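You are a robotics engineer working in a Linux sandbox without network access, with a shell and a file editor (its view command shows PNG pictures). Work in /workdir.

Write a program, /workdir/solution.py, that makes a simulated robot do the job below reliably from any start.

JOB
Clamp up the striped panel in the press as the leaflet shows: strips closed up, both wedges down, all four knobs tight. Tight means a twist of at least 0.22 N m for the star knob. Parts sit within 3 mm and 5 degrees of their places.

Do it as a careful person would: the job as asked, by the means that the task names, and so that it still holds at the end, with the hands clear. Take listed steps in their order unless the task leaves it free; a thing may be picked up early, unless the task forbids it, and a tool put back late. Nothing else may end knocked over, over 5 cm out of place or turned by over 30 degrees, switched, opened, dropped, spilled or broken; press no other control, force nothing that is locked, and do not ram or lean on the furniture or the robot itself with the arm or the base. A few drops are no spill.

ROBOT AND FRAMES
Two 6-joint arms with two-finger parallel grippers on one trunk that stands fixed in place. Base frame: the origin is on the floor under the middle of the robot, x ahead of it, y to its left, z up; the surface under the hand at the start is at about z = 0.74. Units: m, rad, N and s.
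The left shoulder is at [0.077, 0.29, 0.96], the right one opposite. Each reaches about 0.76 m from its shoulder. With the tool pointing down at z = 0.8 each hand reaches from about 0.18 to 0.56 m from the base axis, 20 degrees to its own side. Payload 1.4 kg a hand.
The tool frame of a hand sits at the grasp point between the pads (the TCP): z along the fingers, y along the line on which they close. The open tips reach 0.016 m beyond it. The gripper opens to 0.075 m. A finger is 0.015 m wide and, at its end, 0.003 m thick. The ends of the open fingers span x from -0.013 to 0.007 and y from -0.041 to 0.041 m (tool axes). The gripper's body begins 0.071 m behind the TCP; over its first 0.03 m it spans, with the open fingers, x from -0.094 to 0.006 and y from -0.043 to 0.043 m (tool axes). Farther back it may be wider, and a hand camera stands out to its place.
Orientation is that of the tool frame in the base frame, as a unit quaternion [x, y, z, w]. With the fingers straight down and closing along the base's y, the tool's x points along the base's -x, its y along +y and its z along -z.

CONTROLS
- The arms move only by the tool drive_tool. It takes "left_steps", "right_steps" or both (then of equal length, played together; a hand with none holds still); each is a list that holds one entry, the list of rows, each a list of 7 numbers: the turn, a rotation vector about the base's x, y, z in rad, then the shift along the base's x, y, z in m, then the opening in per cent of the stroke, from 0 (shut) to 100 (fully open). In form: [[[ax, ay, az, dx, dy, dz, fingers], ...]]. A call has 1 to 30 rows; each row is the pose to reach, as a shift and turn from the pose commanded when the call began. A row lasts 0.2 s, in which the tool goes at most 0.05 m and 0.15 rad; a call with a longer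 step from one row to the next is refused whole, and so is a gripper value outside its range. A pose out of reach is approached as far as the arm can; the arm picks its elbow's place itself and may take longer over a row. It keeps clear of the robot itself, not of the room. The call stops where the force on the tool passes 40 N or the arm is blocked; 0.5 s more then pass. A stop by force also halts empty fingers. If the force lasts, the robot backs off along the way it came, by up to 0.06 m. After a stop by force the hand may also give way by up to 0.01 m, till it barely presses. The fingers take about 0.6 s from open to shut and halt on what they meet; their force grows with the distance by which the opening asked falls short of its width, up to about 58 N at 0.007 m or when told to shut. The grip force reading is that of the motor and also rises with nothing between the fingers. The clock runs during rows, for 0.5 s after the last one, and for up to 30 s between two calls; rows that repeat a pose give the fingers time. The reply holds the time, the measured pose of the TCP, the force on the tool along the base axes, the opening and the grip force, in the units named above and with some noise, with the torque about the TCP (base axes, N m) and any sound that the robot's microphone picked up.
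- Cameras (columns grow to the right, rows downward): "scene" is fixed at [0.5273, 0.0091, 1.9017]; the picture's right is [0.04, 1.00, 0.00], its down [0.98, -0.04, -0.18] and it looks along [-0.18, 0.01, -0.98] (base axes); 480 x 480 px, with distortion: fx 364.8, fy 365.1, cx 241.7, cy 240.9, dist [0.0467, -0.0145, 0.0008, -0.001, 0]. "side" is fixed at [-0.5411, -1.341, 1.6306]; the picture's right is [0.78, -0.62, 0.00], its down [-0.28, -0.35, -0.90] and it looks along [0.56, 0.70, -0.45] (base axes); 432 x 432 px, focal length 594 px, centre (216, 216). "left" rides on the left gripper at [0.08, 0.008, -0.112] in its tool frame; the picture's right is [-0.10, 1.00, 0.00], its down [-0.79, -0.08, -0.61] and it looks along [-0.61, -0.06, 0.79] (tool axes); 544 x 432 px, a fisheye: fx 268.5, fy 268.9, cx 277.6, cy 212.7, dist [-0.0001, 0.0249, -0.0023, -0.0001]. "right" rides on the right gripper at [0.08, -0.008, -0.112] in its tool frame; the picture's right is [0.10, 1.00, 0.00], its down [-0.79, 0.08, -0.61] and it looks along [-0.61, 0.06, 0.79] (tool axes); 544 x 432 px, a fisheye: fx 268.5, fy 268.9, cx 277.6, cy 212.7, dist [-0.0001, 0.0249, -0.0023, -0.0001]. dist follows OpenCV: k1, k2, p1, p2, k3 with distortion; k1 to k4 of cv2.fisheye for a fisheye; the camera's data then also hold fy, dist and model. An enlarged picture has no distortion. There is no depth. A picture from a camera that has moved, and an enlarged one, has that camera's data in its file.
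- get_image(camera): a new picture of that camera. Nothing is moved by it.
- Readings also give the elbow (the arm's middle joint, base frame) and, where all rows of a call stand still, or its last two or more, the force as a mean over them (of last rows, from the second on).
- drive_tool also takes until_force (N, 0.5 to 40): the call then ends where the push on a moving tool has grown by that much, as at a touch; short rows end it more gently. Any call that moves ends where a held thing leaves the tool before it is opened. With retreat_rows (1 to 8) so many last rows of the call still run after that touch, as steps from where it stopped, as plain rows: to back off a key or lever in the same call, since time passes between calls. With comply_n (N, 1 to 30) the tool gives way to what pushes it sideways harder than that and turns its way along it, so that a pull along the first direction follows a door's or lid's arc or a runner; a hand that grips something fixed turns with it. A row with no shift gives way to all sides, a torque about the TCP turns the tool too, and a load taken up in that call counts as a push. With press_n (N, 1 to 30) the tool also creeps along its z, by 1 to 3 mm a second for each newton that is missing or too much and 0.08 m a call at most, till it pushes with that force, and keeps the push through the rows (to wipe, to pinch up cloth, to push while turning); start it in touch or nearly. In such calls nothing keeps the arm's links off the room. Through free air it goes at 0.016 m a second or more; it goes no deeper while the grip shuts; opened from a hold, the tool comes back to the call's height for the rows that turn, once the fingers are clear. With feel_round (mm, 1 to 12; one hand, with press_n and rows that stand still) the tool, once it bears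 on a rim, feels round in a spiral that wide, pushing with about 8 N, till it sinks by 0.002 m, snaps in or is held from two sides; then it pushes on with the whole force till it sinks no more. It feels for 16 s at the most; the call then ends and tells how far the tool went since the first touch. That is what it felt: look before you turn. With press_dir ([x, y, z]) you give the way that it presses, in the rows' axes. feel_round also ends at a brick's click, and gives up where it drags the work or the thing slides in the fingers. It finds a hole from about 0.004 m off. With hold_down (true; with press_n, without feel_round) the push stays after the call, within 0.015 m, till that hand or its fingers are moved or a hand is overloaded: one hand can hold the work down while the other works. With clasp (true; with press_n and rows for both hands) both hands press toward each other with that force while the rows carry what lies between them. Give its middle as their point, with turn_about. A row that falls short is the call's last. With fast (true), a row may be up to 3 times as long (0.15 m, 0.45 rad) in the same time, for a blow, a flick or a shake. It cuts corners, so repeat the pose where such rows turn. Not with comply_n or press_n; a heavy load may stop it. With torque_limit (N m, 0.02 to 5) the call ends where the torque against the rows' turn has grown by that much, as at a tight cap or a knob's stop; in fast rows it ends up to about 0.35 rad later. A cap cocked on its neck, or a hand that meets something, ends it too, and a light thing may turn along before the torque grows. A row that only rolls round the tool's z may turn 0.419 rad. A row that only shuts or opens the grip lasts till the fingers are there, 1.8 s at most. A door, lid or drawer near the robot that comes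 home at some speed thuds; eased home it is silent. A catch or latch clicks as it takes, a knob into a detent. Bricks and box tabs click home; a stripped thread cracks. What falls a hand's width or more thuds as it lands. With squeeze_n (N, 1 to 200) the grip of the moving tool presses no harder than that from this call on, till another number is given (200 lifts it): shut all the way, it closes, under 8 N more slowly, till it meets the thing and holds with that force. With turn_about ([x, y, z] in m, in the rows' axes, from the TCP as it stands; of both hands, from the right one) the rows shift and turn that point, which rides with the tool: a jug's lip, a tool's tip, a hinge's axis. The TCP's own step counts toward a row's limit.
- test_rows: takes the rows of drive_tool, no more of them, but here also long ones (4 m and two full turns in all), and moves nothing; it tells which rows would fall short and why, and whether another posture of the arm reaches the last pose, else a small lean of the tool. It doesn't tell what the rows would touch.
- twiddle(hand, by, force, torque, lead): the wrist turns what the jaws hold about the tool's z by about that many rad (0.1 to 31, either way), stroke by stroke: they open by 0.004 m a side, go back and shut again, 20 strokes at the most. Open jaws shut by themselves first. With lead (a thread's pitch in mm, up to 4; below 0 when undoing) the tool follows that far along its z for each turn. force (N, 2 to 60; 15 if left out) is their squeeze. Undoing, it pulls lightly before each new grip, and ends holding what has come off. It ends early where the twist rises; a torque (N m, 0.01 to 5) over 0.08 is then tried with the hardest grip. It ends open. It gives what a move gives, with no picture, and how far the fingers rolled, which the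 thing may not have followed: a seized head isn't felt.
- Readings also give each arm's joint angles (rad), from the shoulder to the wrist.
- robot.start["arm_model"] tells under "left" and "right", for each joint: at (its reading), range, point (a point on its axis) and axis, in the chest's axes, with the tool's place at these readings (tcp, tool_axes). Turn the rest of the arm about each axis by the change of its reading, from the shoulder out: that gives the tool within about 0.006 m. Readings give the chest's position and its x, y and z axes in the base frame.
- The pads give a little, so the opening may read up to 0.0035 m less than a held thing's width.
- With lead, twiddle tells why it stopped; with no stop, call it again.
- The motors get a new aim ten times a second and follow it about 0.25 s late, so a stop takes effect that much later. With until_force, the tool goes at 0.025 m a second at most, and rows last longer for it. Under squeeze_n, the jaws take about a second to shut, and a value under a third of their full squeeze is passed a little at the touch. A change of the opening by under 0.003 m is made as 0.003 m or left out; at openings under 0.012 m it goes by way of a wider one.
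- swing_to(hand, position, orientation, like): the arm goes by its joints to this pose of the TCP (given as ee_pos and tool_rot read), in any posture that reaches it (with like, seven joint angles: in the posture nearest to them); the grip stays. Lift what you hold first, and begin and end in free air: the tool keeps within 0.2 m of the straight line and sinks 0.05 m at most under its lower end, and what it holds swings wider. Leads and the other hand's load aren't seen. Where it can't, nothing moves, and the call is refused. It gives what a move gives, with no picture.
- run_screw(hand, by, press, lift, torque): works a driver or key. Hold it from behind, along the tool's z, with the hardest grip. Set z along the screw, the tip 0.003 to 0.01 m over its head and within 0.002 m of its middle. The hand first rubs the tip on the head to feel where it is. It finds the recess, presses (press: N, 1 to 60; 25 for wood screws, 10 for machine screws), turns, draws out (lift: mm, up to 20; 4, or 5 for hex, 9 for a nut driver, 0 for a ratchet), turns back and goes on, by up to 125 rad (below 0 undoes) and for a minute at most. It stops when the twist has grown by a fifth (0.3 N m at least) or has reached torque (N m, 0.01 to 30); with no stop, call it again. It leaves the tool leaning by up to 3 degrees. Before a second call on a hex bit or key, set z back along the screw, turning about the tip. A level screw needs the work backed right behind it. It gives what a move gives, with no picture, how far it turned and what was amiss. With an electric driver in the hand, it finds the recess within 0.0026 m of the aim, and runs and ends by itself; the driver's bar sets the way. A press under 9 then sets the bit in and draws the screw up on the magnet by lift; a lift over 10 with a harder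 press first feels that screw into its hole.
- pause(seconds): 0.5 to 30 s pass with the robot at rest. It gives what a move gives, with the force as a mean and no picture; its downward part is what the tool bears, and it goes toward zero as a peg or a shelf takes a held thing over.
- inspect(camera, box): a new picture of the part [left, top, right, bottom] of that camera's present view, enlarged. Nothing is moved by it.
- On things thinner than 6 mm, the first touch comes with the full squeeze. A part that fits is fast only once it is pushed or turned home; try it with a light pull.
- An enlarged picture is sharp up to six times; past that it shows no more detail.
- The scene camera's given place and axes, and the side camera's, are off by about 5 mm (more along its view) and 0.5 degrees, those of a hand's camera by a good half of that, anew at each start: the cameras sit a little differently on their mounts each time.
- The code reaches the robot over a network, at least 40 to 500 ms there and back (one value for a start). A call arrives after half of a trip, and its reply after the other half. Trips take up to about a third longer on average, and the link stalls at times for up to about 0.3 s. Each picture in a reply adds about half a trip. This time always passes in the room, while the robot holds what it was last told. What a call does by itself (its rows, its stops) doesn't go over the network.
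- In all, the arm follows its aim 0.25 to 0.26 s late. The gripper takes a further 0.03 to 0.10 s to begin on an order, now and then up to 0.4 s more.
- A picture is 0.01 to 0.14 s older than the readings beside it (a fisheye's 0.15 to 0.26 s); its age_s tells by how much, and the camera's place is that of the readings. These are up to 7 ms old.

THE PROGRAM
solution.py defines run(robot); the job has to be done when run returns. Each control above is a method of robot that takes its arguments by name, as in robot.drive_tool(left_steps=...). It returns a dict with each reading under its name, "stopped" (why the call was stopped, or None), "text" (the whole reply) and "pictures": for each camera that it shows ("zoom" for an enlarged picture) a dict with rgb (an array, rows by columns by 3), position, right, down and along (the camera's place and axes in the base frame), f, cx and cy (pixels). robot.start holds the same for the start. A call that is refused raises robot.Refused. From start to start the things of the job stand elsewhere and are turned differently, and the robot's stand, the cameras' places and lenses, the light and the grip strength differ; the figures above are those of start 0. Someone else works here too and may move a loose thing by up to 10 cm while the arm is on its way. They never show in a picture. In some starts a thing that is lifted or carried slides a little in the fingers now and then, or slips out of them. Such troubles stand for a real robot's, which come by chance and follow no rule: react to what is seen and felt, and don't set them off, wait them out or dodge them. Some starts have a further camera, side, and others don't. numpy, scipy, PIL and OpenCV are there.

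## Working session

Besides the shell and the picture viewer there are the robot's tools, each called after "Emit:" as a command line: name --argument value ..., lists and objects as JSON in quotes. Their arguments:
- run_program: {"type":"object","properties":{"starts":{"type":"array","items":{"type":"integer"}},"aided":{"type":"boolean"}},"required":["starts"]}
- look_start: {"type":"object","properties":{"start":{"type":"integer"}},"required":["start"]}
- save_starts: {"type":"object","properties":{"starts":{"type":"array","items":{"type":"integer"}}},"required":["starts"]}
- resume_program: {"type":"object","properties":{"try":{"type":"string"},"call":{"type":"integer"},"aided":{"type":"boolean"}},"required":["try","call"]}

Start 0 reads:
clock: 0.0
left_ee_pos: [0.3043, 0.1426, 0.9916]
left_tool_rot: [0.002, 1.0, 0.003, 0.006]
left_ft_force: [-0.5, 0.9, 0.4]
left_moment: [-0.01, 0.0, 0.0]
left_grip_width: 0.075
left_grip_force: 0.1
left_joint angles: [0.506, 0.209, 0.0, 1.546, 1.379, 1.581, 0.503]
left_elbow: [0.1249, 0.264, 1.218]
right_ee_pos: [0.2698, -0.4523, 0.9892]
right_tool_rot: [0.003, 1.0, -0.008, -0.004]
right_ft_force: [0.2, 0.3, 0.4]
right_moment: [0.0, -0.02, 0.01]
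right_grip_width: 0.075
right_grip_force: 0.0
right_joint angles: [-0.532, 0.087, 0.0, 1.698, 1.353, 1.588, -0.527]
right_elbow: [0.0971, -0.3219, 1.223]
chest position: [0.0002, -0.0, 0.9601]
chest axes: [[1.0, 0.0, 0.0], [0.0, 1.0, 0.0], [0.0, 0.0, 1.0]]
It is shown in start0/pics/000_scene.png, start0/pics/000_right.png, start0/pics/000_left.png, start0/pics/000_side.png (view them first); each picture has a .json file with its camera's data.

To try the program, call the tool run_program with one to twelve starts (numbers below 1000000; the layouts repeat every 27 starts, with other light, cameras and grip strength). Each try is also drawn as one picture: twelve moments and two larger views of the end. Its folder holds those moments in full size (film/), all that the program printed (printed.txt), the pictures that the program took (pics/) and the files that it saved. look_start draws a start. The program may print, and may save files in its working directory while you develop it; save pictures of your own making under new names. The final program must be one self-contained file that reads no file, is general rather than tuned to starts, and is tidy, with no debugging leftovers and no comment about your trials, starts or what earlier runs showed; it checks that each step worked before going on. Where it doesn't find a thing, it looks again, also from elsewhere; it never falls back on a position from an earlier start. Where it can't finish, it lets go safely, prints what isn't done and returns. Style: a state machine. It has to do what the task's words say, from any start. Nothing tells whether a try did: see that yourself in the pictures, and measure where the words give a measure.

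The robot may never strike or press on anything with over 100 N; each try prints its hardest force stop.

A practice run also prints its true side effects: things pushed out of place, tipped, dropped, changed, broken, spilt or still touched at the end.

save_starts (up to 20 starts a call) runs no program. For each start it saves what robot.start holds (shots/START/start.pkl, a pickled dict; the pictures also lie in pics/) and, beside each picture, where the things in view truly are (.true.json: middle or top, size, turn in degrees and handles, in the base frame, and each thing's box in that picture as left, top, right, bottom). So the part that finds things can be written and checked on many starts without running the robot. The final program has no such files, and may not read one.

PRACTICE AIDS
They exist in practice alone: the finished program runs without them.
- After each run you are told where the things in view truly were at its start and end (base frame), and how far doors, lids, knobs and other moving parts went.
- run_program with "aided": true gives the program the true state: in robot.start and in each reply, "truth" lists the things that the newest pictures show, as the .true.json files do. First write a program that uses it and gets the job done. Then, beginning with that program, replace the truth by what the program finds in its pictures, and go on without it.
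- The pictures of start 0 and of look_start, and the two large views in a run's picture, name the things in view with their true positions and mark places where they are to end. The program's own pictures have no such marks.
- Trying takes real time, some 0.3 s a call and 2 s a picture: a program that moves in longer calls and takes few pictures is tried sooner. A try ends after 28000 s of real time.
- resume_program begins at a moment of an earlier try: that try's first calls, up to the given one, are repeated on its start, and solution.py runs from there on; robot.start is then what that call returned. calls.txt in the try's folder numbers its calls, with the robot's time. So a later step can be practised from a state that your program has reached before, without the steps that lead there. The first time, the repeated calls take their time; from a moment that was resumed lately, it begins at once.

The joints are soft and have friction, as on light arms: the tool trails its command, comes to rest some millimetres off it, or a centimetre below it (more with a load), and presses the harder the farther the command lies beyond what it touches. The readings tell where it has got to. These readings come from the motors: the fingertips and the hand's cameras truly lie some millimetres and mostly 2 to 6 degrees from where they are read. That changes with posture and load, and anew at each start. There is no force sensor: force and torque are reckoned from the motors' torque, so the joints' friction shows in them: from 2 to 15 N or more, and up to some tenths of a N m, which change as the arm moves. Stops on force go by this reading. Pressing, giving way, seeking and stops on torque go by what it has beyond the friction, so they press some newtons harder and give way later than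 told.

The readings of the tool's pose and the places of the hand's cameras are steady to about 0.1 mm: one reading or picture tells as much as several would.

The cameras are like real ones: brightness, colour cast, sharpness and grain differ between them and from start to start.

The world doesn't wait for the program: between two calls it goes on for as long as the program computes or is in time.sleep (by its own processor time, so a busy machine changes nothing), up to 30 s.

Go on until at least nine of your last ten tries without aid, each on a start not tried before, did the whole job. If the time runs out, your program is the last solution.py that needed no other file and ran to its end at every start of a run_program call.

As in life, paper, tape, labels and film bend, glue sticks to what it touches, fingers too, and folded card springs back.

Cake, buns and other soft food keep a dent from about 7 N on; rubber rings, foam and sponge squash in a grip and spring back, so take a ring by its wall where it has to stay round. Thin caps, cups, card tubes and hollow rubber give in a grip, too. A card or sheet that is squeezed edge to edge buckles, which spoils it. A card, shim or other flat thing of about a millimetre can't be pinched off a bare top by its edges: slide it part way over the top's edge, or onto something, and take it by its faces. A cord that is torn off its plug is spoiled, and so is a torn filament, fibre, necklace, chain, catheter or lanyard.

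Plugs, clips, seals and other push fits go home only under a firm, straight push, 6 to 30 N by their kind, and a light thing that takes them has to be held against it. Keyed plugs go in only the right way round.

```bash
cd /workdir; ls -laR . | head -60; cat start0/pics/*.json; nproc; free -g; python3 -V
```

```text
.:
total 16
drwxr-xr-x  4 agent agent 4096 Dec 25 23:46 .
drwxr-xr-x 22 root  root  4096 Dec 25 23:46 ..
drwxr-xr-x  2 agent agent 4096 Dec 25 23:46 pics
drwxr-xr-x  3 agent agent 4096 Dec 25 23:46 start0

./pics:
total 8
drwxr-xr-x 2 agent agent 4096 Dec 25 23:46 .
drwxr-xr-x 4 agent agent 4096 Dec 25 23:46 ..

./start0:
total 12
drwxr-xr-x 3 agent agent 4096 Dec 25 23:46 .
drwxr-xr-x 4 agent agent 4096 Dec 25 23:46 ..
drwxr-xr-x 2 agent agent 4096 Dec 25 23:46 pics

./start0/pics:
total 1376
drwxr-xr-x 2 agent agent   4096 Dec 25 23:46 .
drwxr-xr-x 3 agent agent   4096 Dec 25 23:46 ..
-rw-r--r-- 1 agent agent    275 Jan  1  1970 000_left.json
-rw-r--r-- 1 agent agent 334497 Jan  1  1970 000_left.png
-rw-r--r-- 1 agent agent    276 Jan  1  1970 000_right.json
-rw-r--r-- 1 agent agent 391173 Jan  1  1970 000_right.png
-rw-r--r-- 1 agent agent    273 Jan  1  1970 000_scene.json
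-rw-r--r-- 1 agent agent 334842 Jan  1  1970 000_scene.png
-rw-r--r-- 1 agent agent    196 Jan  1  1970 000_side.json
-rw-r--r-- 1 agent agent 319209 Jan  1  1970 000_side.png
{"position": [0.2241, 0.1501, 1.1025], "right": [0.1021, 0.9947, 0.0081], "down": [0.779, -0.085, 0.6213], "along": [0.6187, -0.0571, -0.7836], "f": 268.5, "cx": 277.6, "cy": 212.7, "fy": 268.9, "dist": [-0.0001, 0.0249, -0.0023, -0.0001], "model": "fisheye", "age_s": 0.197}{"position": [0.1893, -0.4576, 1.101], "right": [-0.092, 0.9957, -0.0149], "down": [0.7911, 0.0821, 0.6062], "along": [0.6048, 0.0439, -0.7952], "f": 268.5, "cx": 277.6, "cy": 212.7, "fy": 268.9, "dist": [-0.0001, 0.0249, -0.0023, -0.0001], "model": "fisheye", "age_s": 0.191}{"position": [0.5273, 0.0091, 1.9017], "right": [0.044, 0.999, 0.0], "down": [0.9834, -0.0433, -0.1763], "along": [-0.1762, 0.0078, -0.9843], "f": 364.8, "cx": 241.7, "cy": 240.9, "fy": 365.1, "dist": [0.0467, -0.0145, 0.0008, -0.001, 0], "model": "radial", "age_s": 0.074}{"position": [-0.5411, -1.341, 1.6306], "right": [0.7838, -0.621, 0.0], "down": [-0.2769, -0.3496, -0.895], "along": [0.5558, 0.7016, -0.446], "f": 593.5, "cx": 216.0, "cy": 216.0, "age_s": 0.069}2
               total        used        free      shared  buff/cache   available
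Mem:               3           0           3           0           0           3
Swap:              0           0           0
Python 3.13.15
```

View /workdir/start0/pics/000_scene.png

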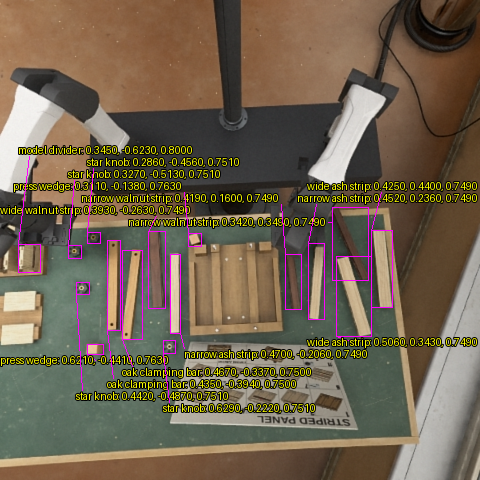

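View /workdir/start0/pics/000_right.png

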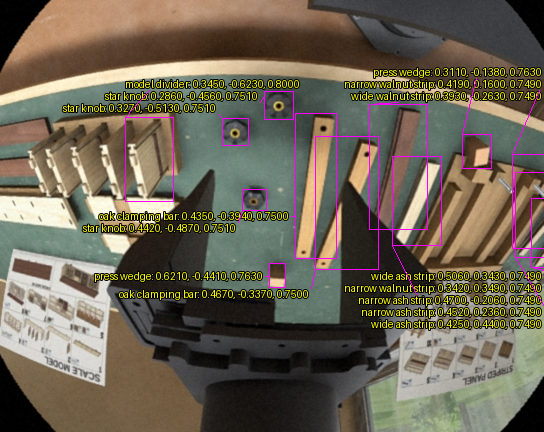

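View /workdir/start0/pics/000_left.png

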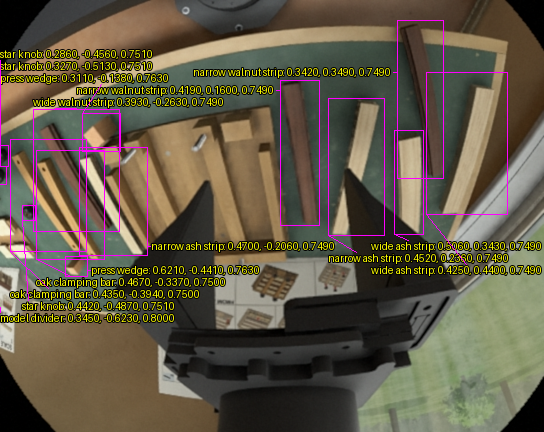

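View /workdir/start0/pics/000_side.png

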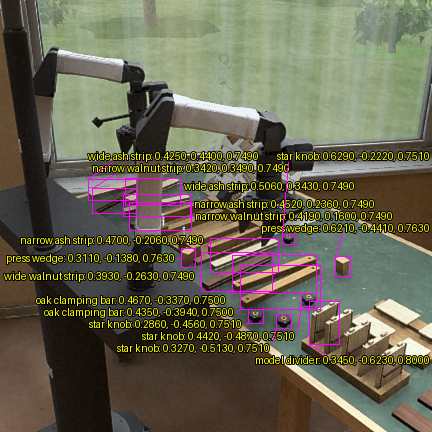

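Emit:
save_starts --starts '[0,1,2,3,4,5,6,7,8,9,10,11,12,13,14,15,16,17,18,19]'

```text
shots/0: start.pkl, pics/000_scene.true.json, pics/000_right.true.json, pics/000_left.true.json, pics/000_side.true.json
shots/1: start.pkl, pics/000_scene.true.json, pics/000_right.true.json, pics/000_left.true.json, pics/000_side.true.json
shots/2: start.pkl, pics/000_scene.true.json, pics/000_right.true.json, pics/000_left.true.json, pics/000_side.true.json
shots/3: start.pkl, pics/000_scene.true.json, pics/000_right.true.json, pics/000_left.true.json, pics/000_side.true.json
shots/4: start.pkl, pics/000_scene.true.json, pics/000_right.true.json, pics/000_left.true.json, pics/000_side.true.json
shots/5: start.pkl, pics/000_scene.true.json, pics/000_right.true.json, pics/000_left.true.json, pics/000_side.true.json
shots/6: start.pkl, pics/000_scene.true.json, pics/000_right.true.json, pics/000_left.true.json, pics/000_side.true.json
shots/7: start.pkl, pics/000_scene.true.json, pics/000_right.true.json, pics/000_left.true.json, pics/000_side.true.json
shots/8: start.pkl, pics/000_scene.true.json, pics/000_right.true.json, pics/000_left.true.json, pics/000_side.true.json
shots/9: start.pkl, pics/000_scene.true.json, pics/000_right.true.json, pics/000_left.true.json, pics/000_side.true.json
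shots/10: start.pkl, pics/000_scene.true.json, pics/000_right.true.json, pics/000_left.true.json, pics/000_side.true.json
shots/11: start.pkl, pics/000_scene.true.json, pics/000_right.true.json, pics/000_left.true.json, pics/000_side.true.json
shots/12: start.pkl, pics/000_scene.true.json, pics/000_right.true.json, pics/000_left.true.json, pics/000_side.true.json
shots/13: start.pkl, pics/000_scene.true.json, pics/000_right.true.json, pics/000_left.true.json, pics/000_side.true.json
shots/14: start.pkl, pics/000_scene.true.json, pics/000_right.true.json, pics/000_left.true.json, pics/000_side.true.json
shots/15: start.pkl, pics/000_scene.true.json, pics/000_right.true.json, pics/000_left.true.json, pics/000_side.true.json
shots/16: start.pkl, pics/000_scene.true.json, pics/000_right.true.json, pics/000_left.true.json, pics/000_side.true.json
shots/17: start.pkl, pics/000_scene.true.json, pics/000_right.true.json, pics/000_left.true.json, pics/000_side.true.json
shots/18: start.pkl, pics/000_scene.true.json, pics/000_right.true.json, pics/000_left.true.json, pics/000_side.true.json
shots/19: start.pkl, pics/000_scene.true.json, pics/000_right.true.json, pics/000_left.true.json, pics/000_side.true.json
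```

Emit:
save_starts --starts '[20,21,22,23,24,25,26,27,28,29,30,31,32,33,34,35,36,37,38,39]'

```text
shots/20: start.pkl, pics/000_scene.true.json, pics/000_right.true.json, pics/000_left.true.json, pics/000_side.true.json
shots/21: start.pkl, pics/000_scene.true.json, pics/000_right.true.json, pics/000_left.true.json, pics/000_side.true.json
shots/22: start.pkl, pics/000_scene.true.json, pics/000_right.true.json, pics/000_left.true.json, pics/000_side.true.json
shots/23: start.pkl, pics/000_scene.true.json, pics/000_right.true.json, pics/000_left.true.json, pics/000_side.true.json
shots/24: start.pkl, pics/000_scene.true.json, pics/000_right.true.json, pics/000_left.true.json, pics/000_side.true.json
shots/25: start.pkl, pics/000_scene.true.json, pics/000_right.true.json, pics/000_left.true.json, pics/000_side.true.json
shots/26: start.pkl, pics/000_scene.true.json, pics/000_right.true.json, pics/000_left.true.json, pics/000_side.true.json
shots/27: start.pkl, pics/000_scene.true.json, pics/000_right.true.json, pics/000_left.true.json, pics/000_side.true.json
shots/28: start.pkl, pics/000_scene.true.json, pics/000_right.true.json, pics/000_left.true.json, pics/000_side.true.json
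shots/29: start.pkl, pics/000_scene.true.json, pics/000_right.true.json, pics/000_left.true.json, pics/000_side.true.json
shots/30: start.pkl, pics/000_scene.true.json, pics/000_right.true.json, pics/000_left.true.json, pics/000_side.true.json
shots/31: start.pkl, pics/000_scene.true.json, pics/000_right.true.json, pics/000_left.true.json, pics/000_side.true.json
shots/32: start.pkl, pics/000_scene.true.json, pics/000_right.true.json, pics/000_left.true.json, pics/000_side.true.json
shots/33: start.pkl, pics/000_scene.true.json, pics/000_right.true.json, pics/000_left.true.json, pics/000_side.true.json
shots/34: start.pkl, pics/000_scene.true.json, pics/000_right.true.json, pics/000_left.true.json, pics/000_side.true.json
shots/35: start.pkl, pics/000_scene.true.json, pics/000_right.true.json, pics/000_left.true.json, pics/000_side.true.json
shots/36: start.pkl, pics/000_scene.true.json, pics/000_right.true.json, pics/000_left.true.json, pics/000_side.true.json
shots/37: start.pkl, pics/000_scene.true.json, pics/000_right.true.json, pics/000_left.true.json, pics/000_side.true.json
shots/38: start.pkl, pics/000_scene.true.json, pics/000_right.true.json, pics/000_left.true.json, pics/000_side.true.json
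shots/39: start.pkl, pics/000_scene.true.json, pics/000_right.true.json, pics/000_left.true.json, pics/000_side.true.json
```

```bash
cd /workdir; ls -R shots/0; cat shots/0/pics/000_scene.true.json; python3 -c "
import pickle
d=pickle.load(open('shots/0/start.pkl','rb'))
for k,v in d.items():
    if k=='pictures':
        for c,p in v.items(): print(c,{a:(b if a!='rgb' else b.shape) for a,b in p.items()})
    else: print(k,':',v)
"; pip list 2>/dev/null
```

```text
shots/0:
pics
start.pkl

shots/0/pics:
000_left.json
000_left.png
000_left.true.json
000_right.json
000_right.png
000_right.true.json
000_scene.json
000_scene.png
000_scene.true.json
000_side.json
000_side.png
000_side.true.json
{"time_s": 0.0, "things": [{"name": "wide ash strip", "centre": [0.506, 0.343, 0.749], "size": [0.24, 0.036, 0.018], "yaw": 11.0, "tilt": 0, "foot_top_z": [0.74, 0.758], "box": [336, 256, 371, 336]}, {"name": "narrow walnut strip", "centre": [0.342, 0.349, 0.749], "size": [0.24, 0.028, 0.018], "yaw": -162.0, "tilt": 0, "foot_top_z": [0.74, 0.758], "box": [332, 207, 368, 280]}, {"name": "narrow ash strip", "centre": [0.47, -0.206, 0.749], "size": [0.24, 0.026, 0.018], "yaw": -1.0, "tilt": 0, "foot_top_z": [0.74, 0.758], "box": [170, 254, 180, 333]}, {"name": "wide walnut strip", "centre": [0.393, -0.263, 0.749], "size": [0.24, 0.036, 0.018], "yaw": 3.0, "tilt": 0, "foot_top_z": [0.74, 0.758], "box": [148, 231, 165, 308]}, {"name": "narrow ash strip", "centre": [0.452, 0.236, 0.749], "size": [0.24, 0.026, 0.018], "yaw": -10.0, "tilt": 0, "foot_top_z": [0.74, 0.758], "box": [308, 243, 324, 319]}, {"name": "narrow walnut strip", "centre": [0.419, 0.16, 0.749], "size": [0.24, 0.028, 0.018], "yaw": 3.0, "tilt": 0, "foot_top_z": [0.74, 0.758], "box": [285, 254, 301, 309]}, {"name": "wide ash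 strip", "centre": [0.425, 0.44, 0.749], "size": [0.24, 0.036, 0.018], "yaw": 179.0, "tilt": 0, "foot_top_z": [0.74, 0.758], "box": [371, 230, 392, 307]}, {"name": "press wedge", "centre": [0.621, -0.441, 0.763], "size": [0.03, 0.027, 0.046], "yaw": -93.0, "tilt": 0, "foot_top_z": [0.74, 0.786], "box": [87, 344, 103, 354]}, {"name": "oak clamping bar", "centre": [0.467, -0.337, 0.75], "size": [0.026, 0.272, 0.02], "yaw": -96.0, "tilt": 0, "foot_top_z": [0.74, 0.76], "box": [122, 250, 142, 339]}, {"name": "press wedge", "centre": [0.311, -0.138, 0.763], "size": [0.03, 0.027, 0.046], "yaw": 19.0, "tilt": 0, "foot_top_z": [0.74, 0.786], "box": [188, 233, 201, 246]}, {"name": "oak clamping bar", "centre": [0.435, -0.394, 0.75], "size": [0.026, 0.272, 0.02], "yaw": -90.0, "tilt": 0, "foot_top_z": [0.74, 0.76], "box": [107, 240, 120, 330]}, {"name": "star knob", "centre": [0.442, -0.487, 0.751], "size": [0.035, 0.035, 0.022], "yaw": -8.0, "tilt": 0, "foot_top_z": [0.74, 0.762], "box": [76, 282, 89, 294]}, {"name": "star knob", "centre": [0.629, -0.222, 0.751], "size": [0.035, 0.035, 0.022], "yaw": -93.0, "tilt": 0, "foot_top_z": [0.74, 0.762], "box": [163, 340, 175, 353]}, {"name": "star knob", "centre": [0.327, -0.513, 0.751], "size": [0.035, 0.035, 0.022], "yaw": -93.0, "tilt": 0, "foot_top_z": [0.74, 0.762], "box": [68, 245, 81, 258]}, {"name": "star knob", "centre": [0.286, -0.456, 0.751], "size": [0.035, 0.035, 0.022], "yaw": 7.0, "tilt": 0, "foot_top_z": [0.74, 0.762], "box": [87, 232, 100, 243]}, {"name": "model divider", "centre": [0.345, -0.623, 0.8], "size": [0.018, 0.08, 0.104], "yaw": -90.0, "tilt": 0, "foot_top_z": [0.748, 0.852], "box": [18, 244, 40, 272]}]}stopped : None
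text : clock: 0.0
left_ee_pos: [0.3043, 0.1426, 0.9916]
left_tool_rot: [0.002, 1.0, 0.003, 0.006]
left_ft_force: [-0.5, 0.9, 0.4]
left_moment: [-0.01, 0.0, 0.0]
left_grip_width: 0.075
left_grip_force: 0.1
left_joint angles: [0.506, 0.209, 0.0, 1.546, 1.379, 1.581, 0.503]
left_elbow: [0.1249, 0.264, 1.218]
right_ee_pos: [0.2698, -0.4523, 0.9892]
right_tool_rot: [0.003, 1.0, -0.008, -0.004]
right_ft_force: [0.2, 0.3, 0.4]
right_moment: [0.0, -0.02, 0.01]
right_grip_width: 0.075
right_grip_force: 0.0
right_joint angles: [-0.532, 0.087, 0.0, 1.698, 1.353, 1.588, -0.527]
right_elbow: [0.0971, -0.3219, 1.223]
chest position: [0.0002, -0.0, 0.9601]
chest axes: [[1.0, 0.0, 0.0], [0.0, 1.0, 0.0], [0.0, 0.0, 1.0]]
clock : 0.0
left_ee_pos : [0.3043, 0.1426, 0.9916]
left_tool_rot : [0.002, 1.0, 0.003, 0.006]
left_ft_force : [-0.5, 0.9, 0.4]
left_moment : [-0.01, 0.0, 0.0]
left_grip_width : 0.075
left_grip_force : 0.1
left_joint angles : [0.506, 0.209, 0.0, 1.546, 1.379, 1.581, 0.503]
left_elbow : [0.1249, 0.264, 1.218]
right_ee_pos : [0.2698, -0.4523, 0.9892]
right_tool_rot : [0.003, 1.0, -0.008, -0.004]
right_ft_force : [0.2, 0.3, 0.4]
right_moment : [0.0, -0.02, 0.01]
right_grip_width : 0.075
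right_grip_force : 0.0
right_joint angles : [-0.532, 0.087, 0.0, 1.698, 1.353, 1.588, -0.527]
right_elbow : [0.0971, -0.3219, 1.223]
chest position : [0.0002, -0.0, 0.9601]
chest axes : [[1.0, 0.0, 0.0], [0.0, 1.0, 0.0], [0.0, 0.0, 1.0]]
scene {'position': array([0.5273, 0.0091, 1.9017]), 'right': array([0.044, 0.999, 0.   ]), 'down': array([ 0.9834, -0.0433, -0.1763]), 'along': array([-0.1762,  0.0078, -0.9843]), 'f': 364.8, 'cx': 241.7, 'cy': 240.9, 'fy': 365.1, 'dist': array([ 0.0467, -0.0145,  0.0008, -0.001 ,  0.    ]), 'model': 'radial', 'age_s': 0.074, 'rgb': (480, 480, 3)}
right {'position': array([ 0.1893, -0.4576,  1.101 ]), 'right': array([-0.092 ,  0.9957, -0.0149]), 'down': array([0.7911, 0.0821, 0.6062]), 'along': array([ 0.6048,  0.0439, -0.7952]), 'f': 268.5, 'cx': 277.6, 'cy': 212.7, 'fy': 268.9, 'dist': array([-0.0001,  0.0249, -0.0023, -0.0001]), 'model': 'fisheye', 'age_s': 0.191, 'rgb': (432, 544, 3)}
left {'position': array([0.2241, 0.1501, 1.1025]), 'right': array([0.1021, 0.9947, 0.0081]), 'down': array([ 0.779 , -0.085 ,  0.6213]), 'along': array([ 0.6187, -0.0571, -0.7836]), 'f': 268.5, 'cx': 277.6, 'cy': 212.7, 'fy': 268.9, 'dist': array([-0.0001,  0.0249, -0.0023, -0.0001]), 'model': 'fisheye', 'age_s': 0.197, 'rgb': (432, 544, 3)}
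side {'position': array([-0.5411, -1.341 ,  1.6306]), 'right': array([ 0.7838, -0.621 ,  0.    ]), 'down': array([-0.2769, -0.3496, -0.895 ]), 'along': array([ 0.5558,  0.7016, -0.446 ]), 'f': 593.5, 'cx': 216.0, 'cy': 216.0, 'age_s': 0.069, 'rgb': (432, 432, 3)}
arm_model : {'left': {'at': [0.50632, 0.20944, 0.0, 1.54549, 1.37898, 1.58197, 0.50231], 'range': [[-2.58309, 3.01942], [-1.53589, 2.05949], [0.0, 0.0], [0.03491, 3.05433], [-1.53589, 1.53589], [0.03491, 3.10669], [-2.05949, 2.05949]], 'point': [[0.06, 0.3, -0.0409], [0.0775, 0.2903, 0.0], [0.0775, 0.2903, 0.0], [0.1255, 0.2637, 0.2582], [0.3457, 0.1415, 0.2724], [0.3808, 0.1221, 0.1987], [0.3467, 0.1415, 0.1631]], 'axis': [[0.0, 0.0, -1.0], [0.485, 0.8745, 0.0], [0.0, 0.0, 0.0], [0.485, 0.8745, 0.0], [0.485, 0.8745, 0.0], [0.8745, -0.4849, 0.0077], [-0.0122, -0.006, 0.9999]], 'slides': [False, False, False, False, False, False, False], 'tcp': [0.3043, 0.1425, 0.0315], 'tool_axes': [[-0.9999, 0.0041, -0.0122], [0.004, 1.0, 0.0061], [0.0122, 0.006, -0.9999]]}, 'right': {'at': [-0.5318, 0.08744, 0.0, 1.69873, 1.35246, 1.58808, -0.52674], 'range': [[-2.58309, 3.01942], [-1.53589, 2.05949], [0.0, 0.0], [0.03491, 3.05433], [-1.53589, 1.53589], [0.03491, 3.10669], [-2.05949, 2.05949]], 'point': [[0.06, -0.3, -0.0409], [0.0773, -0.3101, 0.0], [0.0773, -0.3101, 0.0], [0.0971, -0.3218, 0.263], [0.3145, -0.4497, 0.2692], [0.3487, -0.4698, 0.1953], [0.3144, -0.4504, 0.1599]], 'axis': [[0.0, 0.0, 1.0], [0.5071, 0.8619, 0.0], [0.0, 0.0, 0.0], [0.5071, 0.8619, 0.0], [0.5071, 0.8619, 0.0], [-0.8619, 0.5071, -0.003], [-0.0062, -0.0164, -0.9998]], 'slides': [False, False, False, False, False, False, False], 'tcp': [0.2696, -0.4523, 0.0292], 'tool_axes': [[-1.0, 0.005, 0.0061], [0.0049, 0.9999, -0.0164], [-0.0062, -0.0164, -0.9998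]]}}
```

View /workdir/tmp/s0.png

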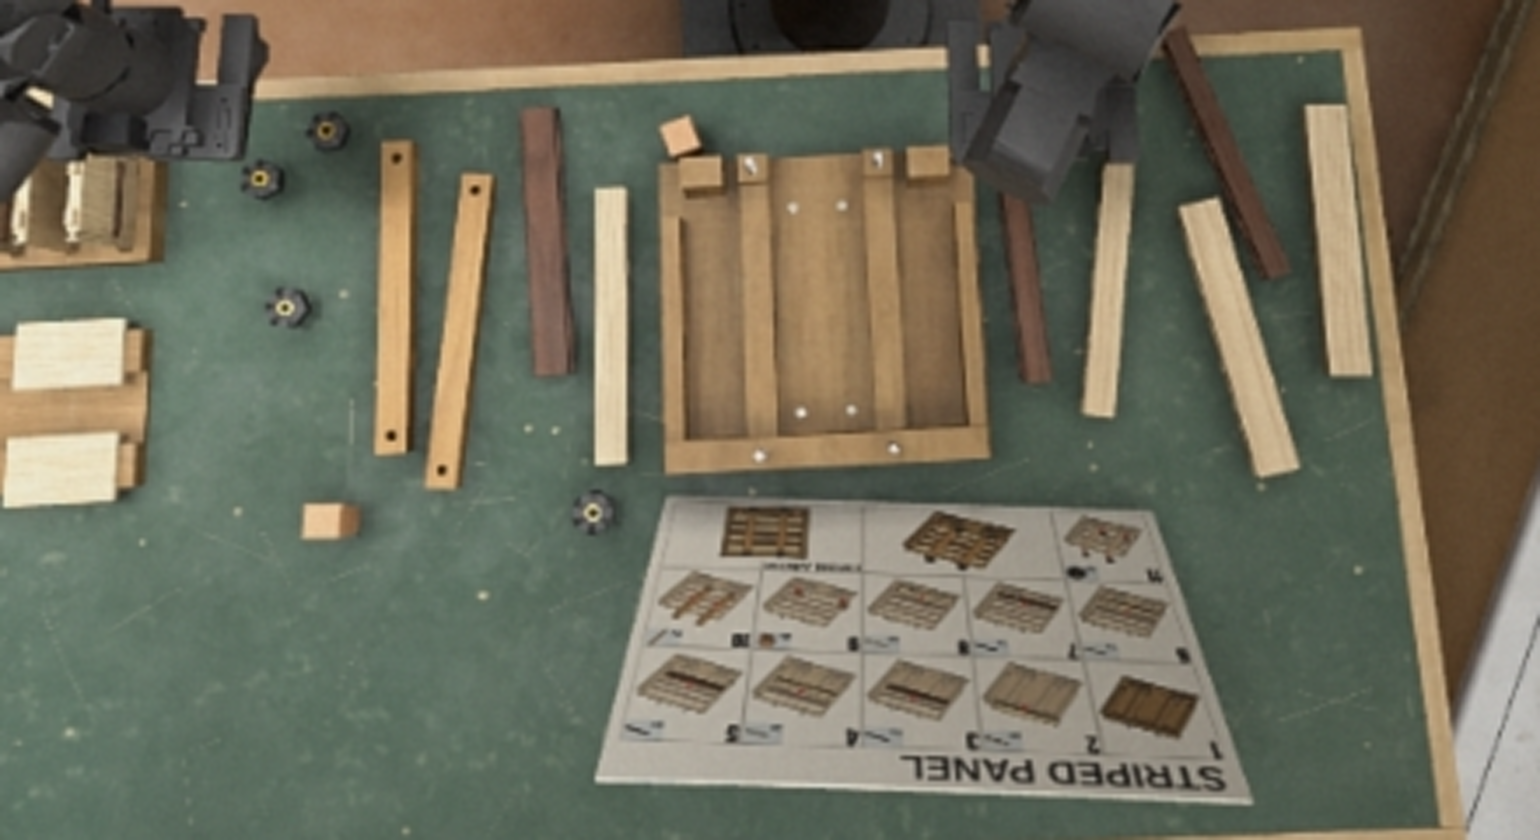

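View /workdir/tmp/all0.png

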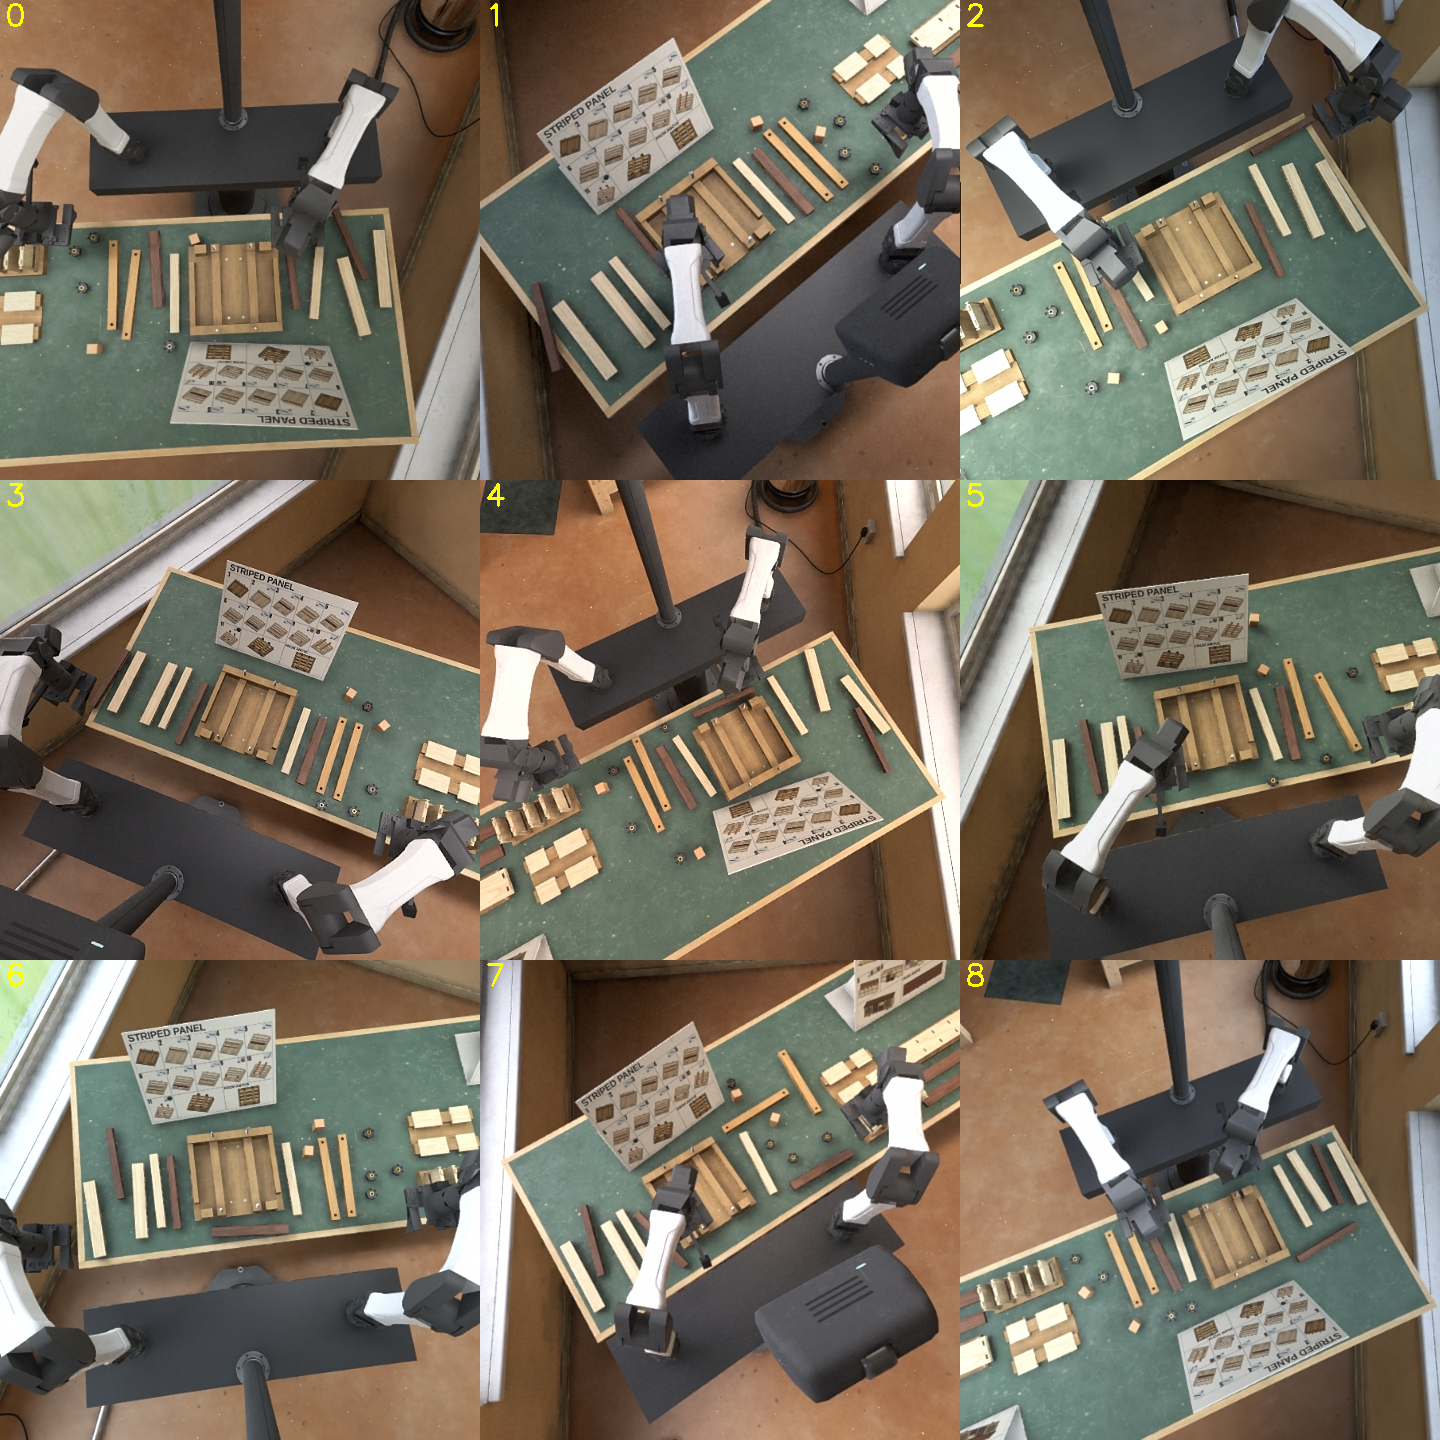

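```bash
cd /workdir; cat > solution.py <<'E'
import numpy as np
from PIL import Image
def run(robot):
    for k,box in enumerate([[115,40,285,170],[120,60,200,140],[160,55,240,135],[200,50,280,130],[130,95,210,175],[200,85,280,165],[180,160,290,270]]):
        r=robot.inspect(camera='scene',box=box)
        p=r['pictures']['zoom']
        print(r['text'][:300],{a:(b if a!='rgb' else b.shape) for a,b in p.items()})
E
python3 -c "
from tools_m import *
for s in range(40):
    d=load(s);p=d['pictures']
    print(s,list(p),p['scene']['position'],p['scene']['f'],p['scene']['rgb'].shape,p['left']['f'],p['left']['rgb'].shape,d['left_ee_pos'],d['right_ee_pos'],d['chest position'])
"
```

```text
0 ['scene', 'right', 'left', 'side'] [0.5273 0.0091 1.9017] 364.8 (480, 480, 3) 268.5 (432, 544, 3) [0.3043, 0.1426, 0.9916] [0.2698, -0.4523, 0.9892] [0.0002, -0.0, 0.9601]
1 ['scene', 'right', 'left', 'side'] [0.0596 0.2467 2.2295] 557.0 (480, 480, 3) 268.5 (432, 544, 3) [0.314, 0.1102, 0.9925] [0.2372, -0.4923, 0.9901] [0.0001, 0.0001, 0.9602]
2 ['scene', 'right', 'left', 'side'] [ 0.6    -0.1208  1.9769] 421.7 (480, 480, 3) 268.5 (432, 544, 3) [0.2803, 0.4331, 0.9894] [0.3286, -0.2181, 0.9919] [-0.0001, -0.0002, 0.9599]
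3 ['scene', 'right', 'left', 'side'] [ 0.1824 -0.1278  1.894 ] 344.0 (480, 480, 3) 268.5 (432, 544, 3) [0.2851, 0.4255, 0.9884] [0.2338, -0.4972, 0.9903] [0.0001, 0.0001, 0.96]
4 ['scene', 'right', 'left', 'side'] [ 0.5967 -0.128   1.9143] 336.2 (480, 480, 3) 268.5 (432, 544, 3) [0.2657, 0.0725, 0.9918] [0.2534, -0.4727, 0.9921] [-0.0001, -0.0002, 0.9601]
5 ['scene', 'right', 'left', 'side'] [ 1.8700e-01 -1.6000e-03  1.9434e+00] 385.1 (480, 480, 3) 268.5 (432, 544, 3) [0.2672, 0.0696, 0.9919] [0.2316, -0.4963, 0.9911] [-0.0002, -0.0002, 0.96]
6 ['scene', 'right', 'left', 'side'] [0.2061 0.0111 1.9168] 366.3 (480, 480, 3) 268.5 (432, 544, 3) [0.273, 0.4463, 0.9892] [0.2481, -0.4751, 0.9899] [-0.0, 0.0001, 0.9599]
7 ['scene', 'right', 'left', 'side'] [0.0813 0.0991 1.9776] 378.6 (480, 480, 3) 268.5 (432, 544, 3) [0.2625, 0.083, 0.9919] [0.2413, -0.4884, 0.9904] [-0.0001, 0.0001, 0.9599]
8 ['scene', 'right', 'left', 'side'] [ 0.5735 -0.1833  1.9192] 340.1 (480, 480, 3) 268.5 (432, 544, 3) [0.2723, 0.0348, 0.9918] [0.3, -0.2567, 0.9919] [-0.0002, 0.0001, 0.9601]
9 ['scene', 'right', 'left', 'side'] [ 0.5221 -0.0526  1.9295] 379.0 (480, 480, 3) 268.5 (432, 544, 3) [0.2708, 0.0525, 0.9923] [0.2254, -0.5078, 0.9888] [0.0, -0.0002, 0.9602]
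10 ['scene', 'right', 'left', 'side'] [ 0.1173 -0.0187  1.8985] 357.4 (480, 480, 3) 268.5 (432, 544, 3) [0.3068, 0.1372, 0.9918] [0.2699, -0.4535, 0.9889] [-0.0002, -0.0002, 0.9601]
11 ['scene', 'right', 'left', 'side'] [0.0876 0.1776 2.2476] 471.1 (480, 480, 3) 268.5 (432, 544, 3) [0.2944, 0.1613, 0.9918] [0.2703, -0.4568, 1.0235] [0.0, -0.0001, 0.96]
12 ['scene', 'right', 'left', 'side'] [0.2287 0.0048 1.9811] 391.2 (480, 480, 3) 268.5 (432, 544, 3) [0.2387, 0.1236, 1.0338] [0.296, -0.1527, 1.0128] [-0.0002, 0.0003, 0.9599]
13 ['scene', 'right', 'left', 'side'] [ 0.5796 -0.0616  1.921 ] 431.9 (480, 480, 3) 268.5 (432, 544, 3) [0.261, 0.0804, 0.9922] [0.2588, -0.4718, 0.9897] [0.0, -0.0, 0.9599]
14 ['scene', 'right', 'left', 'side'] [ 0.3117 -0.1223  1.9226] 357.1 (480, 480, 3) 268.5 (432, 544, 3) [0.3055, 0.1397, 0.9922] [0.2787, -0.4413, 1.0241] [0.0002, 0.0001, 0.96]
15 ['scene', 'right', 'left', 'side'] [0.4843 0.2112 1.9466] 384.8 (480, 480, 3) 268.5 (432, 544, 3) [0.3095, 0.2429, 0.9912] [0.2895, -0.4171, 0.9881] [0.0002, 0.0001, 0.9602]
16 ['scene', 'right', 'left', 'side'] [0.1665 0.2041 1.9123] 470.7 (480, 480, 3) 268.5 (432, 544, 3) [0.2692, 0.4514, 0.9887] [0.2524, -0.4732, 1.0118] [-0.0, -0.0, 0.9601]
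17 ['scene', 'right', 'left', 'side'] [0.1871 0.1867 1.8818] 429.3 (480, 480, 3) 268.5 (432, 544, 3) [0.2817, 0.4325, 0.9886] [0.238, -0.4913, 0.99] [-0.0, -0.0001, 0.9597]
18 ['scene', 'right', 'left', 'side'] [0.0342 0.2697 2.2072] 536.0 (480, 480, 3) 268.5 (432, 544, 3) [0.2932, 0.1595, 1.0121] [0.2772, -0.4388, 0.9879] [-0.0002, -0.0, 0.9599]
19 ['scene', 'right', 'left', 'side'] [0.2416 0.1614 1.9029] 474.8 (480, 480, 3) 268.5 (432, 544, 3) [0.2934, 0.419, 0.9901] [0.2264, -0.5029, 0.9905] [-0.0, -0.0, 0.96]
20 ['scene', 'right', 'left', 'side'] [0.1836 0.0448 1.8941] 364.1 (480, 480, 3) 268.5 (432, 544, 3) [0.3009, 0.1429, 0.9923] [0.256, -0.4694, 0.9891] [-0.0001, 0.0, 0.9599]
21 ['scene', 'right', 'left', 'side'] [0.0165 0.3311 2.2022] 598.7 (480, 480, 3) 268.5 (432, 544, 3) [0.2968, 0.1564, 0.9921] [0.2772, -0.4417, 0.9903] [-0.0002, -0.0, 0.9598]
22 ['scene', 'right', 'left', 'side'] [ 0.5405 -0.0539  1.9428] 432.5 (480, 480, 3) 268.5 (432, 544, 3) [0.3051, 0.1375, 0.9925] [0.3069, -0.1345, 0.9918] [0.0001, -0.0001, 0.96]
23 ['scene', 'right', 'left', 'side'] [ 0.7666 -0.0705  1.8739] 370.2 (480, 480, 3) 268.5 (432, 544, 3) [0.3173, 0.1113, 0.9923] [0.2402, -0.489, 1.0275] [-0.0001, 0.0001, 0.9601]
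24 ['scene', 'right', 'left', 'side'] [0.1345 0.1509 1.902 ] 411.6 (480, 480, 3) 268.5 (432, 544, 3) [0.2629, 0.0831, 0.992] [0.2326, -0.4955, 0.99] [0.0, -0.0, 0.9599]
25 ['scene', 'right', 'left', 'side'] [0.2377 0.0773 1.9682] 379.6 (480, 480, 3) 268.5 (432, 544, 3) [0.3118, 0.1226, 0.9924] [0.2455, -0.4866, 0.99] [-0.0, -0.0001, 0.9599]
26 ['scene', 'right', 'left', 'side'] [0.2623 0.2625 1.8848] 420.8 (480, 480, 3) 268.5 (432, 544, 3) [0.3141, 0.1189, 0.9917] [0.2679, -0.4544, 1.0227] [0.0002, -0.0, 0.96]
27 ['scene', 'right', 'left', 'side'] [0.167  0.3023 1.8385] 407.0 (480, 480, 3) 268.5 (432, 544, 3) [0.2857, 0.1714, 0.9918] [0.2698, -0.453, 0.9895] [0.0001, 0.0001, 0.96]
28 ['scene', 'right', 'left', 'side'] [ 0.7606 -0.2305  1.8704] 434.3 (480, 480, 3) 268.5 (432, 544, 3) [0.2652, 0.076, 1.0213] [0.3266, -0.2219, 0.9922] [-0.0001, -0.0, 0.9599]
29 ['scene', 'right', 'left', 'side'] [ 0.153  -0.0127  1.965 ] 372.5 (480, 480, 3) 268.5 (432, 544, 3) [0.2629, 0.0718, 0.9925] [0.2414, -0.4926, 0.9901] [-0.0001, 0.0, 0.96]
30 ['scene', 'right', 'left', 'side'] [0.1947 0.1116 1.8973] 370.4 (480, 480, 3) 268.5 (432, 544, 3) [0.2874, 0.4272, 0.9883] [0.2337, -0.4949, 0.9904] [-0.0001, -0.0002, 0.96]
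31 ['scene', 'right', 'left', 'side'] [0.1838 0.0722 1.9018] 334.3 (480, 480, 3) 268.5 (432, 544, 3) [0.2543, 0.0979, 1.0248] [0.2552, -0.472, 0.9915] [-0.0001, 0.0002, 0.9599]
32 ['scene', 'right', 'left', 'side'] [0.0344 0.1747 2.2393] 549.8 (480, 480, 3) 268.5 (432, 544, 3) [0.2669, 0.0692, 0.992] [0.2309, -0.4957, 0.991] [0.0001, -0.0, 0.96]
33 ['scene', 'right', 'left', 'side'] [0.2016 0.0094 1.916 ] 366.0 (480, 480, 3) 268.5 (432, 544, 3) [0.2717, 0.4475, 0.9892] [0.2505, -0.4776, 0.9894] [0.0, 0.0001, 0.96]
34 ['scene', 'right', 'left', 'side'] [ 0.1697 -0.418   1.9474] 398.7 (480, 480, 3) 268.5 (432, 544, 3) [0.3154, 0.1085, 0.993] [0.3273, -0.2129, 0.9923] [0.0001, 0.0001, 0.9601]
35 ['scene', 'right', 'left', 'side'] [ 0.0474 -0.2658  2.2257] 512.8 (480, 480, 3) 268.5 (432, 544, 3) [0.2957, 0.4078, 0.989] [0.2876, -0.2701, 0.9915] [0.0001, 0.0001, 0.9601]
36 ['scene', 'right', 'left', 'side'] [0.2203 0.0715 1.8943] 408.2 (480, 480, 3) 268.5 (432, 544, 3) [0.2704, 0.0544, 0.9921] [0.2225, -0.5051, 0.9901] [0.0001, 0.0, 0.9599]
37 ['scene', 'right', 'left', 'side'] [0.1974 0.3527 1.8586] 420.0 (480, 480, 3) 268.5 (432, 544, 3) [0.2875, 0.1691, 0.9921] [0.2684, -0.4508, 0.9867] [0.0, -0.0, 0.9601]
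38 ['scene', 'right', 'left', 'side'] [ 0.7301 -0.0718  1.9373] 385.1 (480, 480, 3) 268.5 (432, 544, 3) [0.3138, 0.111, 0.993] [0.2639, -0.4593, 0.9901] [0.0001, -0.0002, 0.96]
39 ['scene', 'right', 'left', 'side'] [0.5329 0.0837 2.0029] 384.8 (480, 480, 3) 268.5 (432, 544, 3) [0.2872, 0.1592, 0.992] [0.2653, -0.4599, 1.0278] [0.0001, 0.0, 0.9601]
```

Emit:
run_program --starts '[6]' --aided true

```text
start 6: the program ran to its end; ended at 2 s after 7 calls; force stops 0; side effects: none; picture: runs/003_start6/film.png
truly, at the start (base frame, m): wide ash strip middle [0.467, 0.288, 0.749], turned -1.0 degrees; narrow walnut strip middle [0.599, 0.356, 0.749], turned 6.0 degrees; narrow ash strip middle [0.477, -0.2, 0.749], turned 1.0 degrees; wide walnut strip middle [0.327, -0.046, 0.749], turned 85.0 degrees; narrow ash strip middle [0.492, 0.229, 0.749], turned 1.0 degrees; narrow walnut strip middle [0.481, 0.179, 0.749], turned 1.0 degrees; wide ash strip middle [0.427, 0.429, 0.749], turned -175.0 degrees; press wedge middle [0.553, -0.263, 0.763], turned -12.0 degrees; oak clamping bar middle [0.462, -0.317, 0.75], turned -90.0 degrees; press wedge middle [0.639, -0.311, 0.763], turned 88.0 degrees; oak clamping bar middle [0.466, -0.376, 0.75], turned -93.0 degrees; star knob middle [0.394, -0.443, 0.751], turned 98.0 degrees; star knob middle [0.461, -0.541, 0.751], turned -35.0 degrees; star knob middle [0.452, -0.454, 0.751], turned 175.0 degrees; star knob middle [0.595, -0.473, 0.751], turned 18.0 degrees; model divider middle [0.395, -0.623, 0.8], turned -90.0 degrees
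truly, at the end (base frame, m): wide ash strip middle [0.467, 0.288, 0.749], turned -1.0 degrees; narrow walnut strip middle [0.599, 0.356, 0.749], turned 6.0 degrees; narrow ash strip middle [0.477, -0.2, 0.749], turned 1.0 degrees; wide walnut strip middle [0.327, -0.046, 0.749], turned 85.0 degrees; narrow ash strip middle [0.492, 0.229, 0.749], turned 1.0 degrees; narrow walnut strip middle [0.481, 0.179, 0.749], turned 1.0 degrees; wide ash strip middle [0.427, 0.429, 0.749], turned -175.0 degrees; press wedge middle [0.553, -0.263, 0.763], turned -12.0 degrees; oak clamping bar middle [0.462, -0.317, 0.75], turned -90.0 degrees; press wedge middle [0.639, -0.311, 0.763], turned 88.0 degrees; oak clamping bar middle [0.466, -0.376, 0.75], turned -93.0 degrees; star knob middle [0.394, -0.443, 0.751], turned 98.0 degrees; star knob middle [0.461, -0.541, 0.751], turned -35.0 degrees; star knob middle [0.452, -0.454, 0.751], turned 175.0 degrees; star knob middle [0.595, -0.473, 0.751], turned 18.0 degrees; model divider middle [0.395, -0.623, 0.8], turned -90.0 degrees
2.84 times; it has an f, cx and cy of its own {'position': array([0.2061, 0.0111, 1.9168]), 'right': array([-0.1259, -0.992 ,  0.    ]), 'down': array([-0.9731,  0.1235, -0.1944]), 'along': array([ 0.1928, -0.0245, -0.9809]), 'f': 1040.6, 'cx': 357.1, 'cy': 621.7, 'age_s': 0.093, 'rgb': (480, 480, 3)}
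6.04 times; it has an f, cx and cy of its own {'position': array([0.2061, 0.0111, 1.9168]), 'right': array([-0.1259, -0.992 ,  0.    ]), 'down': array([-0.9731,  0.1235, -0.1944]), 'along': array([ 0.1928, -0.0245, -0.9809]), 'f': 2212.1, 'cx': 728.5, 'cy': 1082.5, 'age_s': 0.077, 'rgb': (480, 480, 3)}
6.03 times; it has an f, cx and cy of its own {'position': array([0.2061, 0.0111, 1.9168]), 'right': array([-0.1259, -0.992 ,  0.    ]), 'down': array([-0.9731,  0.1235, -0.1944]), 'along': array([ 0.1928, -0.0245, -0.9809]), 'f': 2209.9, 'cx': 489.5, 'cy': 1112.3, 'age_s': 0.05, 'rgb': (480, 480, 3)}
6.03 times; it has an f, cx and cy of its own {'position': array([0.2061, 0.0111, 1.9168]), 'right': array([-0.1259, -0.992 ,  0.    ]), 'down': array([-0.9731,  0.1235, -0.1944]), 'along': array([ 0.1928, -0.0245, -0.9809]), 'f': 2207.7, 'cx': 249.9, 'cy': 1141.6, 'age_s': 0.033, 'rgb': (480, 480, 3)}
6.03 times; it has an f, cx and cy of its own {'position': array([0.2061, 0.0111, 1.9168]), 'right': array([-0.1259, -0.992 ,  0.    ]), 'down': array([-0.9731,  0.1235, -0.1944]), 'along': array([ 0.1928, -0.0245, -0.9809]), 'f': 2209.9, 'cx': 669.4, 'cy': 874.5, 'age_s': 0.073, 'rgb': (480, 480, 3)}
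6.02 times; it has an f, cx and cy of its own {'position': array([0.2061, 0.0111, 1.9168]), 'right': array([-0.1259, -0.992 ,  0.    ]), 'down': array([-0.9731,  0.1235, -0.1944]), 'along': array([ 0.1928, -0.0245, -0.9809]), 'f': 2203.3, 'cx': 249.9, 'cy': 932.7, 'age_s': 0.046, 'rgb': (480, 480, 3)}
4.37 times; it has an f, cx and cy of its own {'position': array([0.2061, 0.0111, 1.9168]), 'right': array([-0.1259, -0.992 ,  0.    ]), 'down': array([-0.9731,  0.1235, -0.1944]), 'along': array([ 0.1928, -0.0245, -0.9809]), 'f': 1600.4, 'cx': 268.9, 'cy': 352.7, 'age_s': 0.086, 'rgb': (480, 480, 3)}
```

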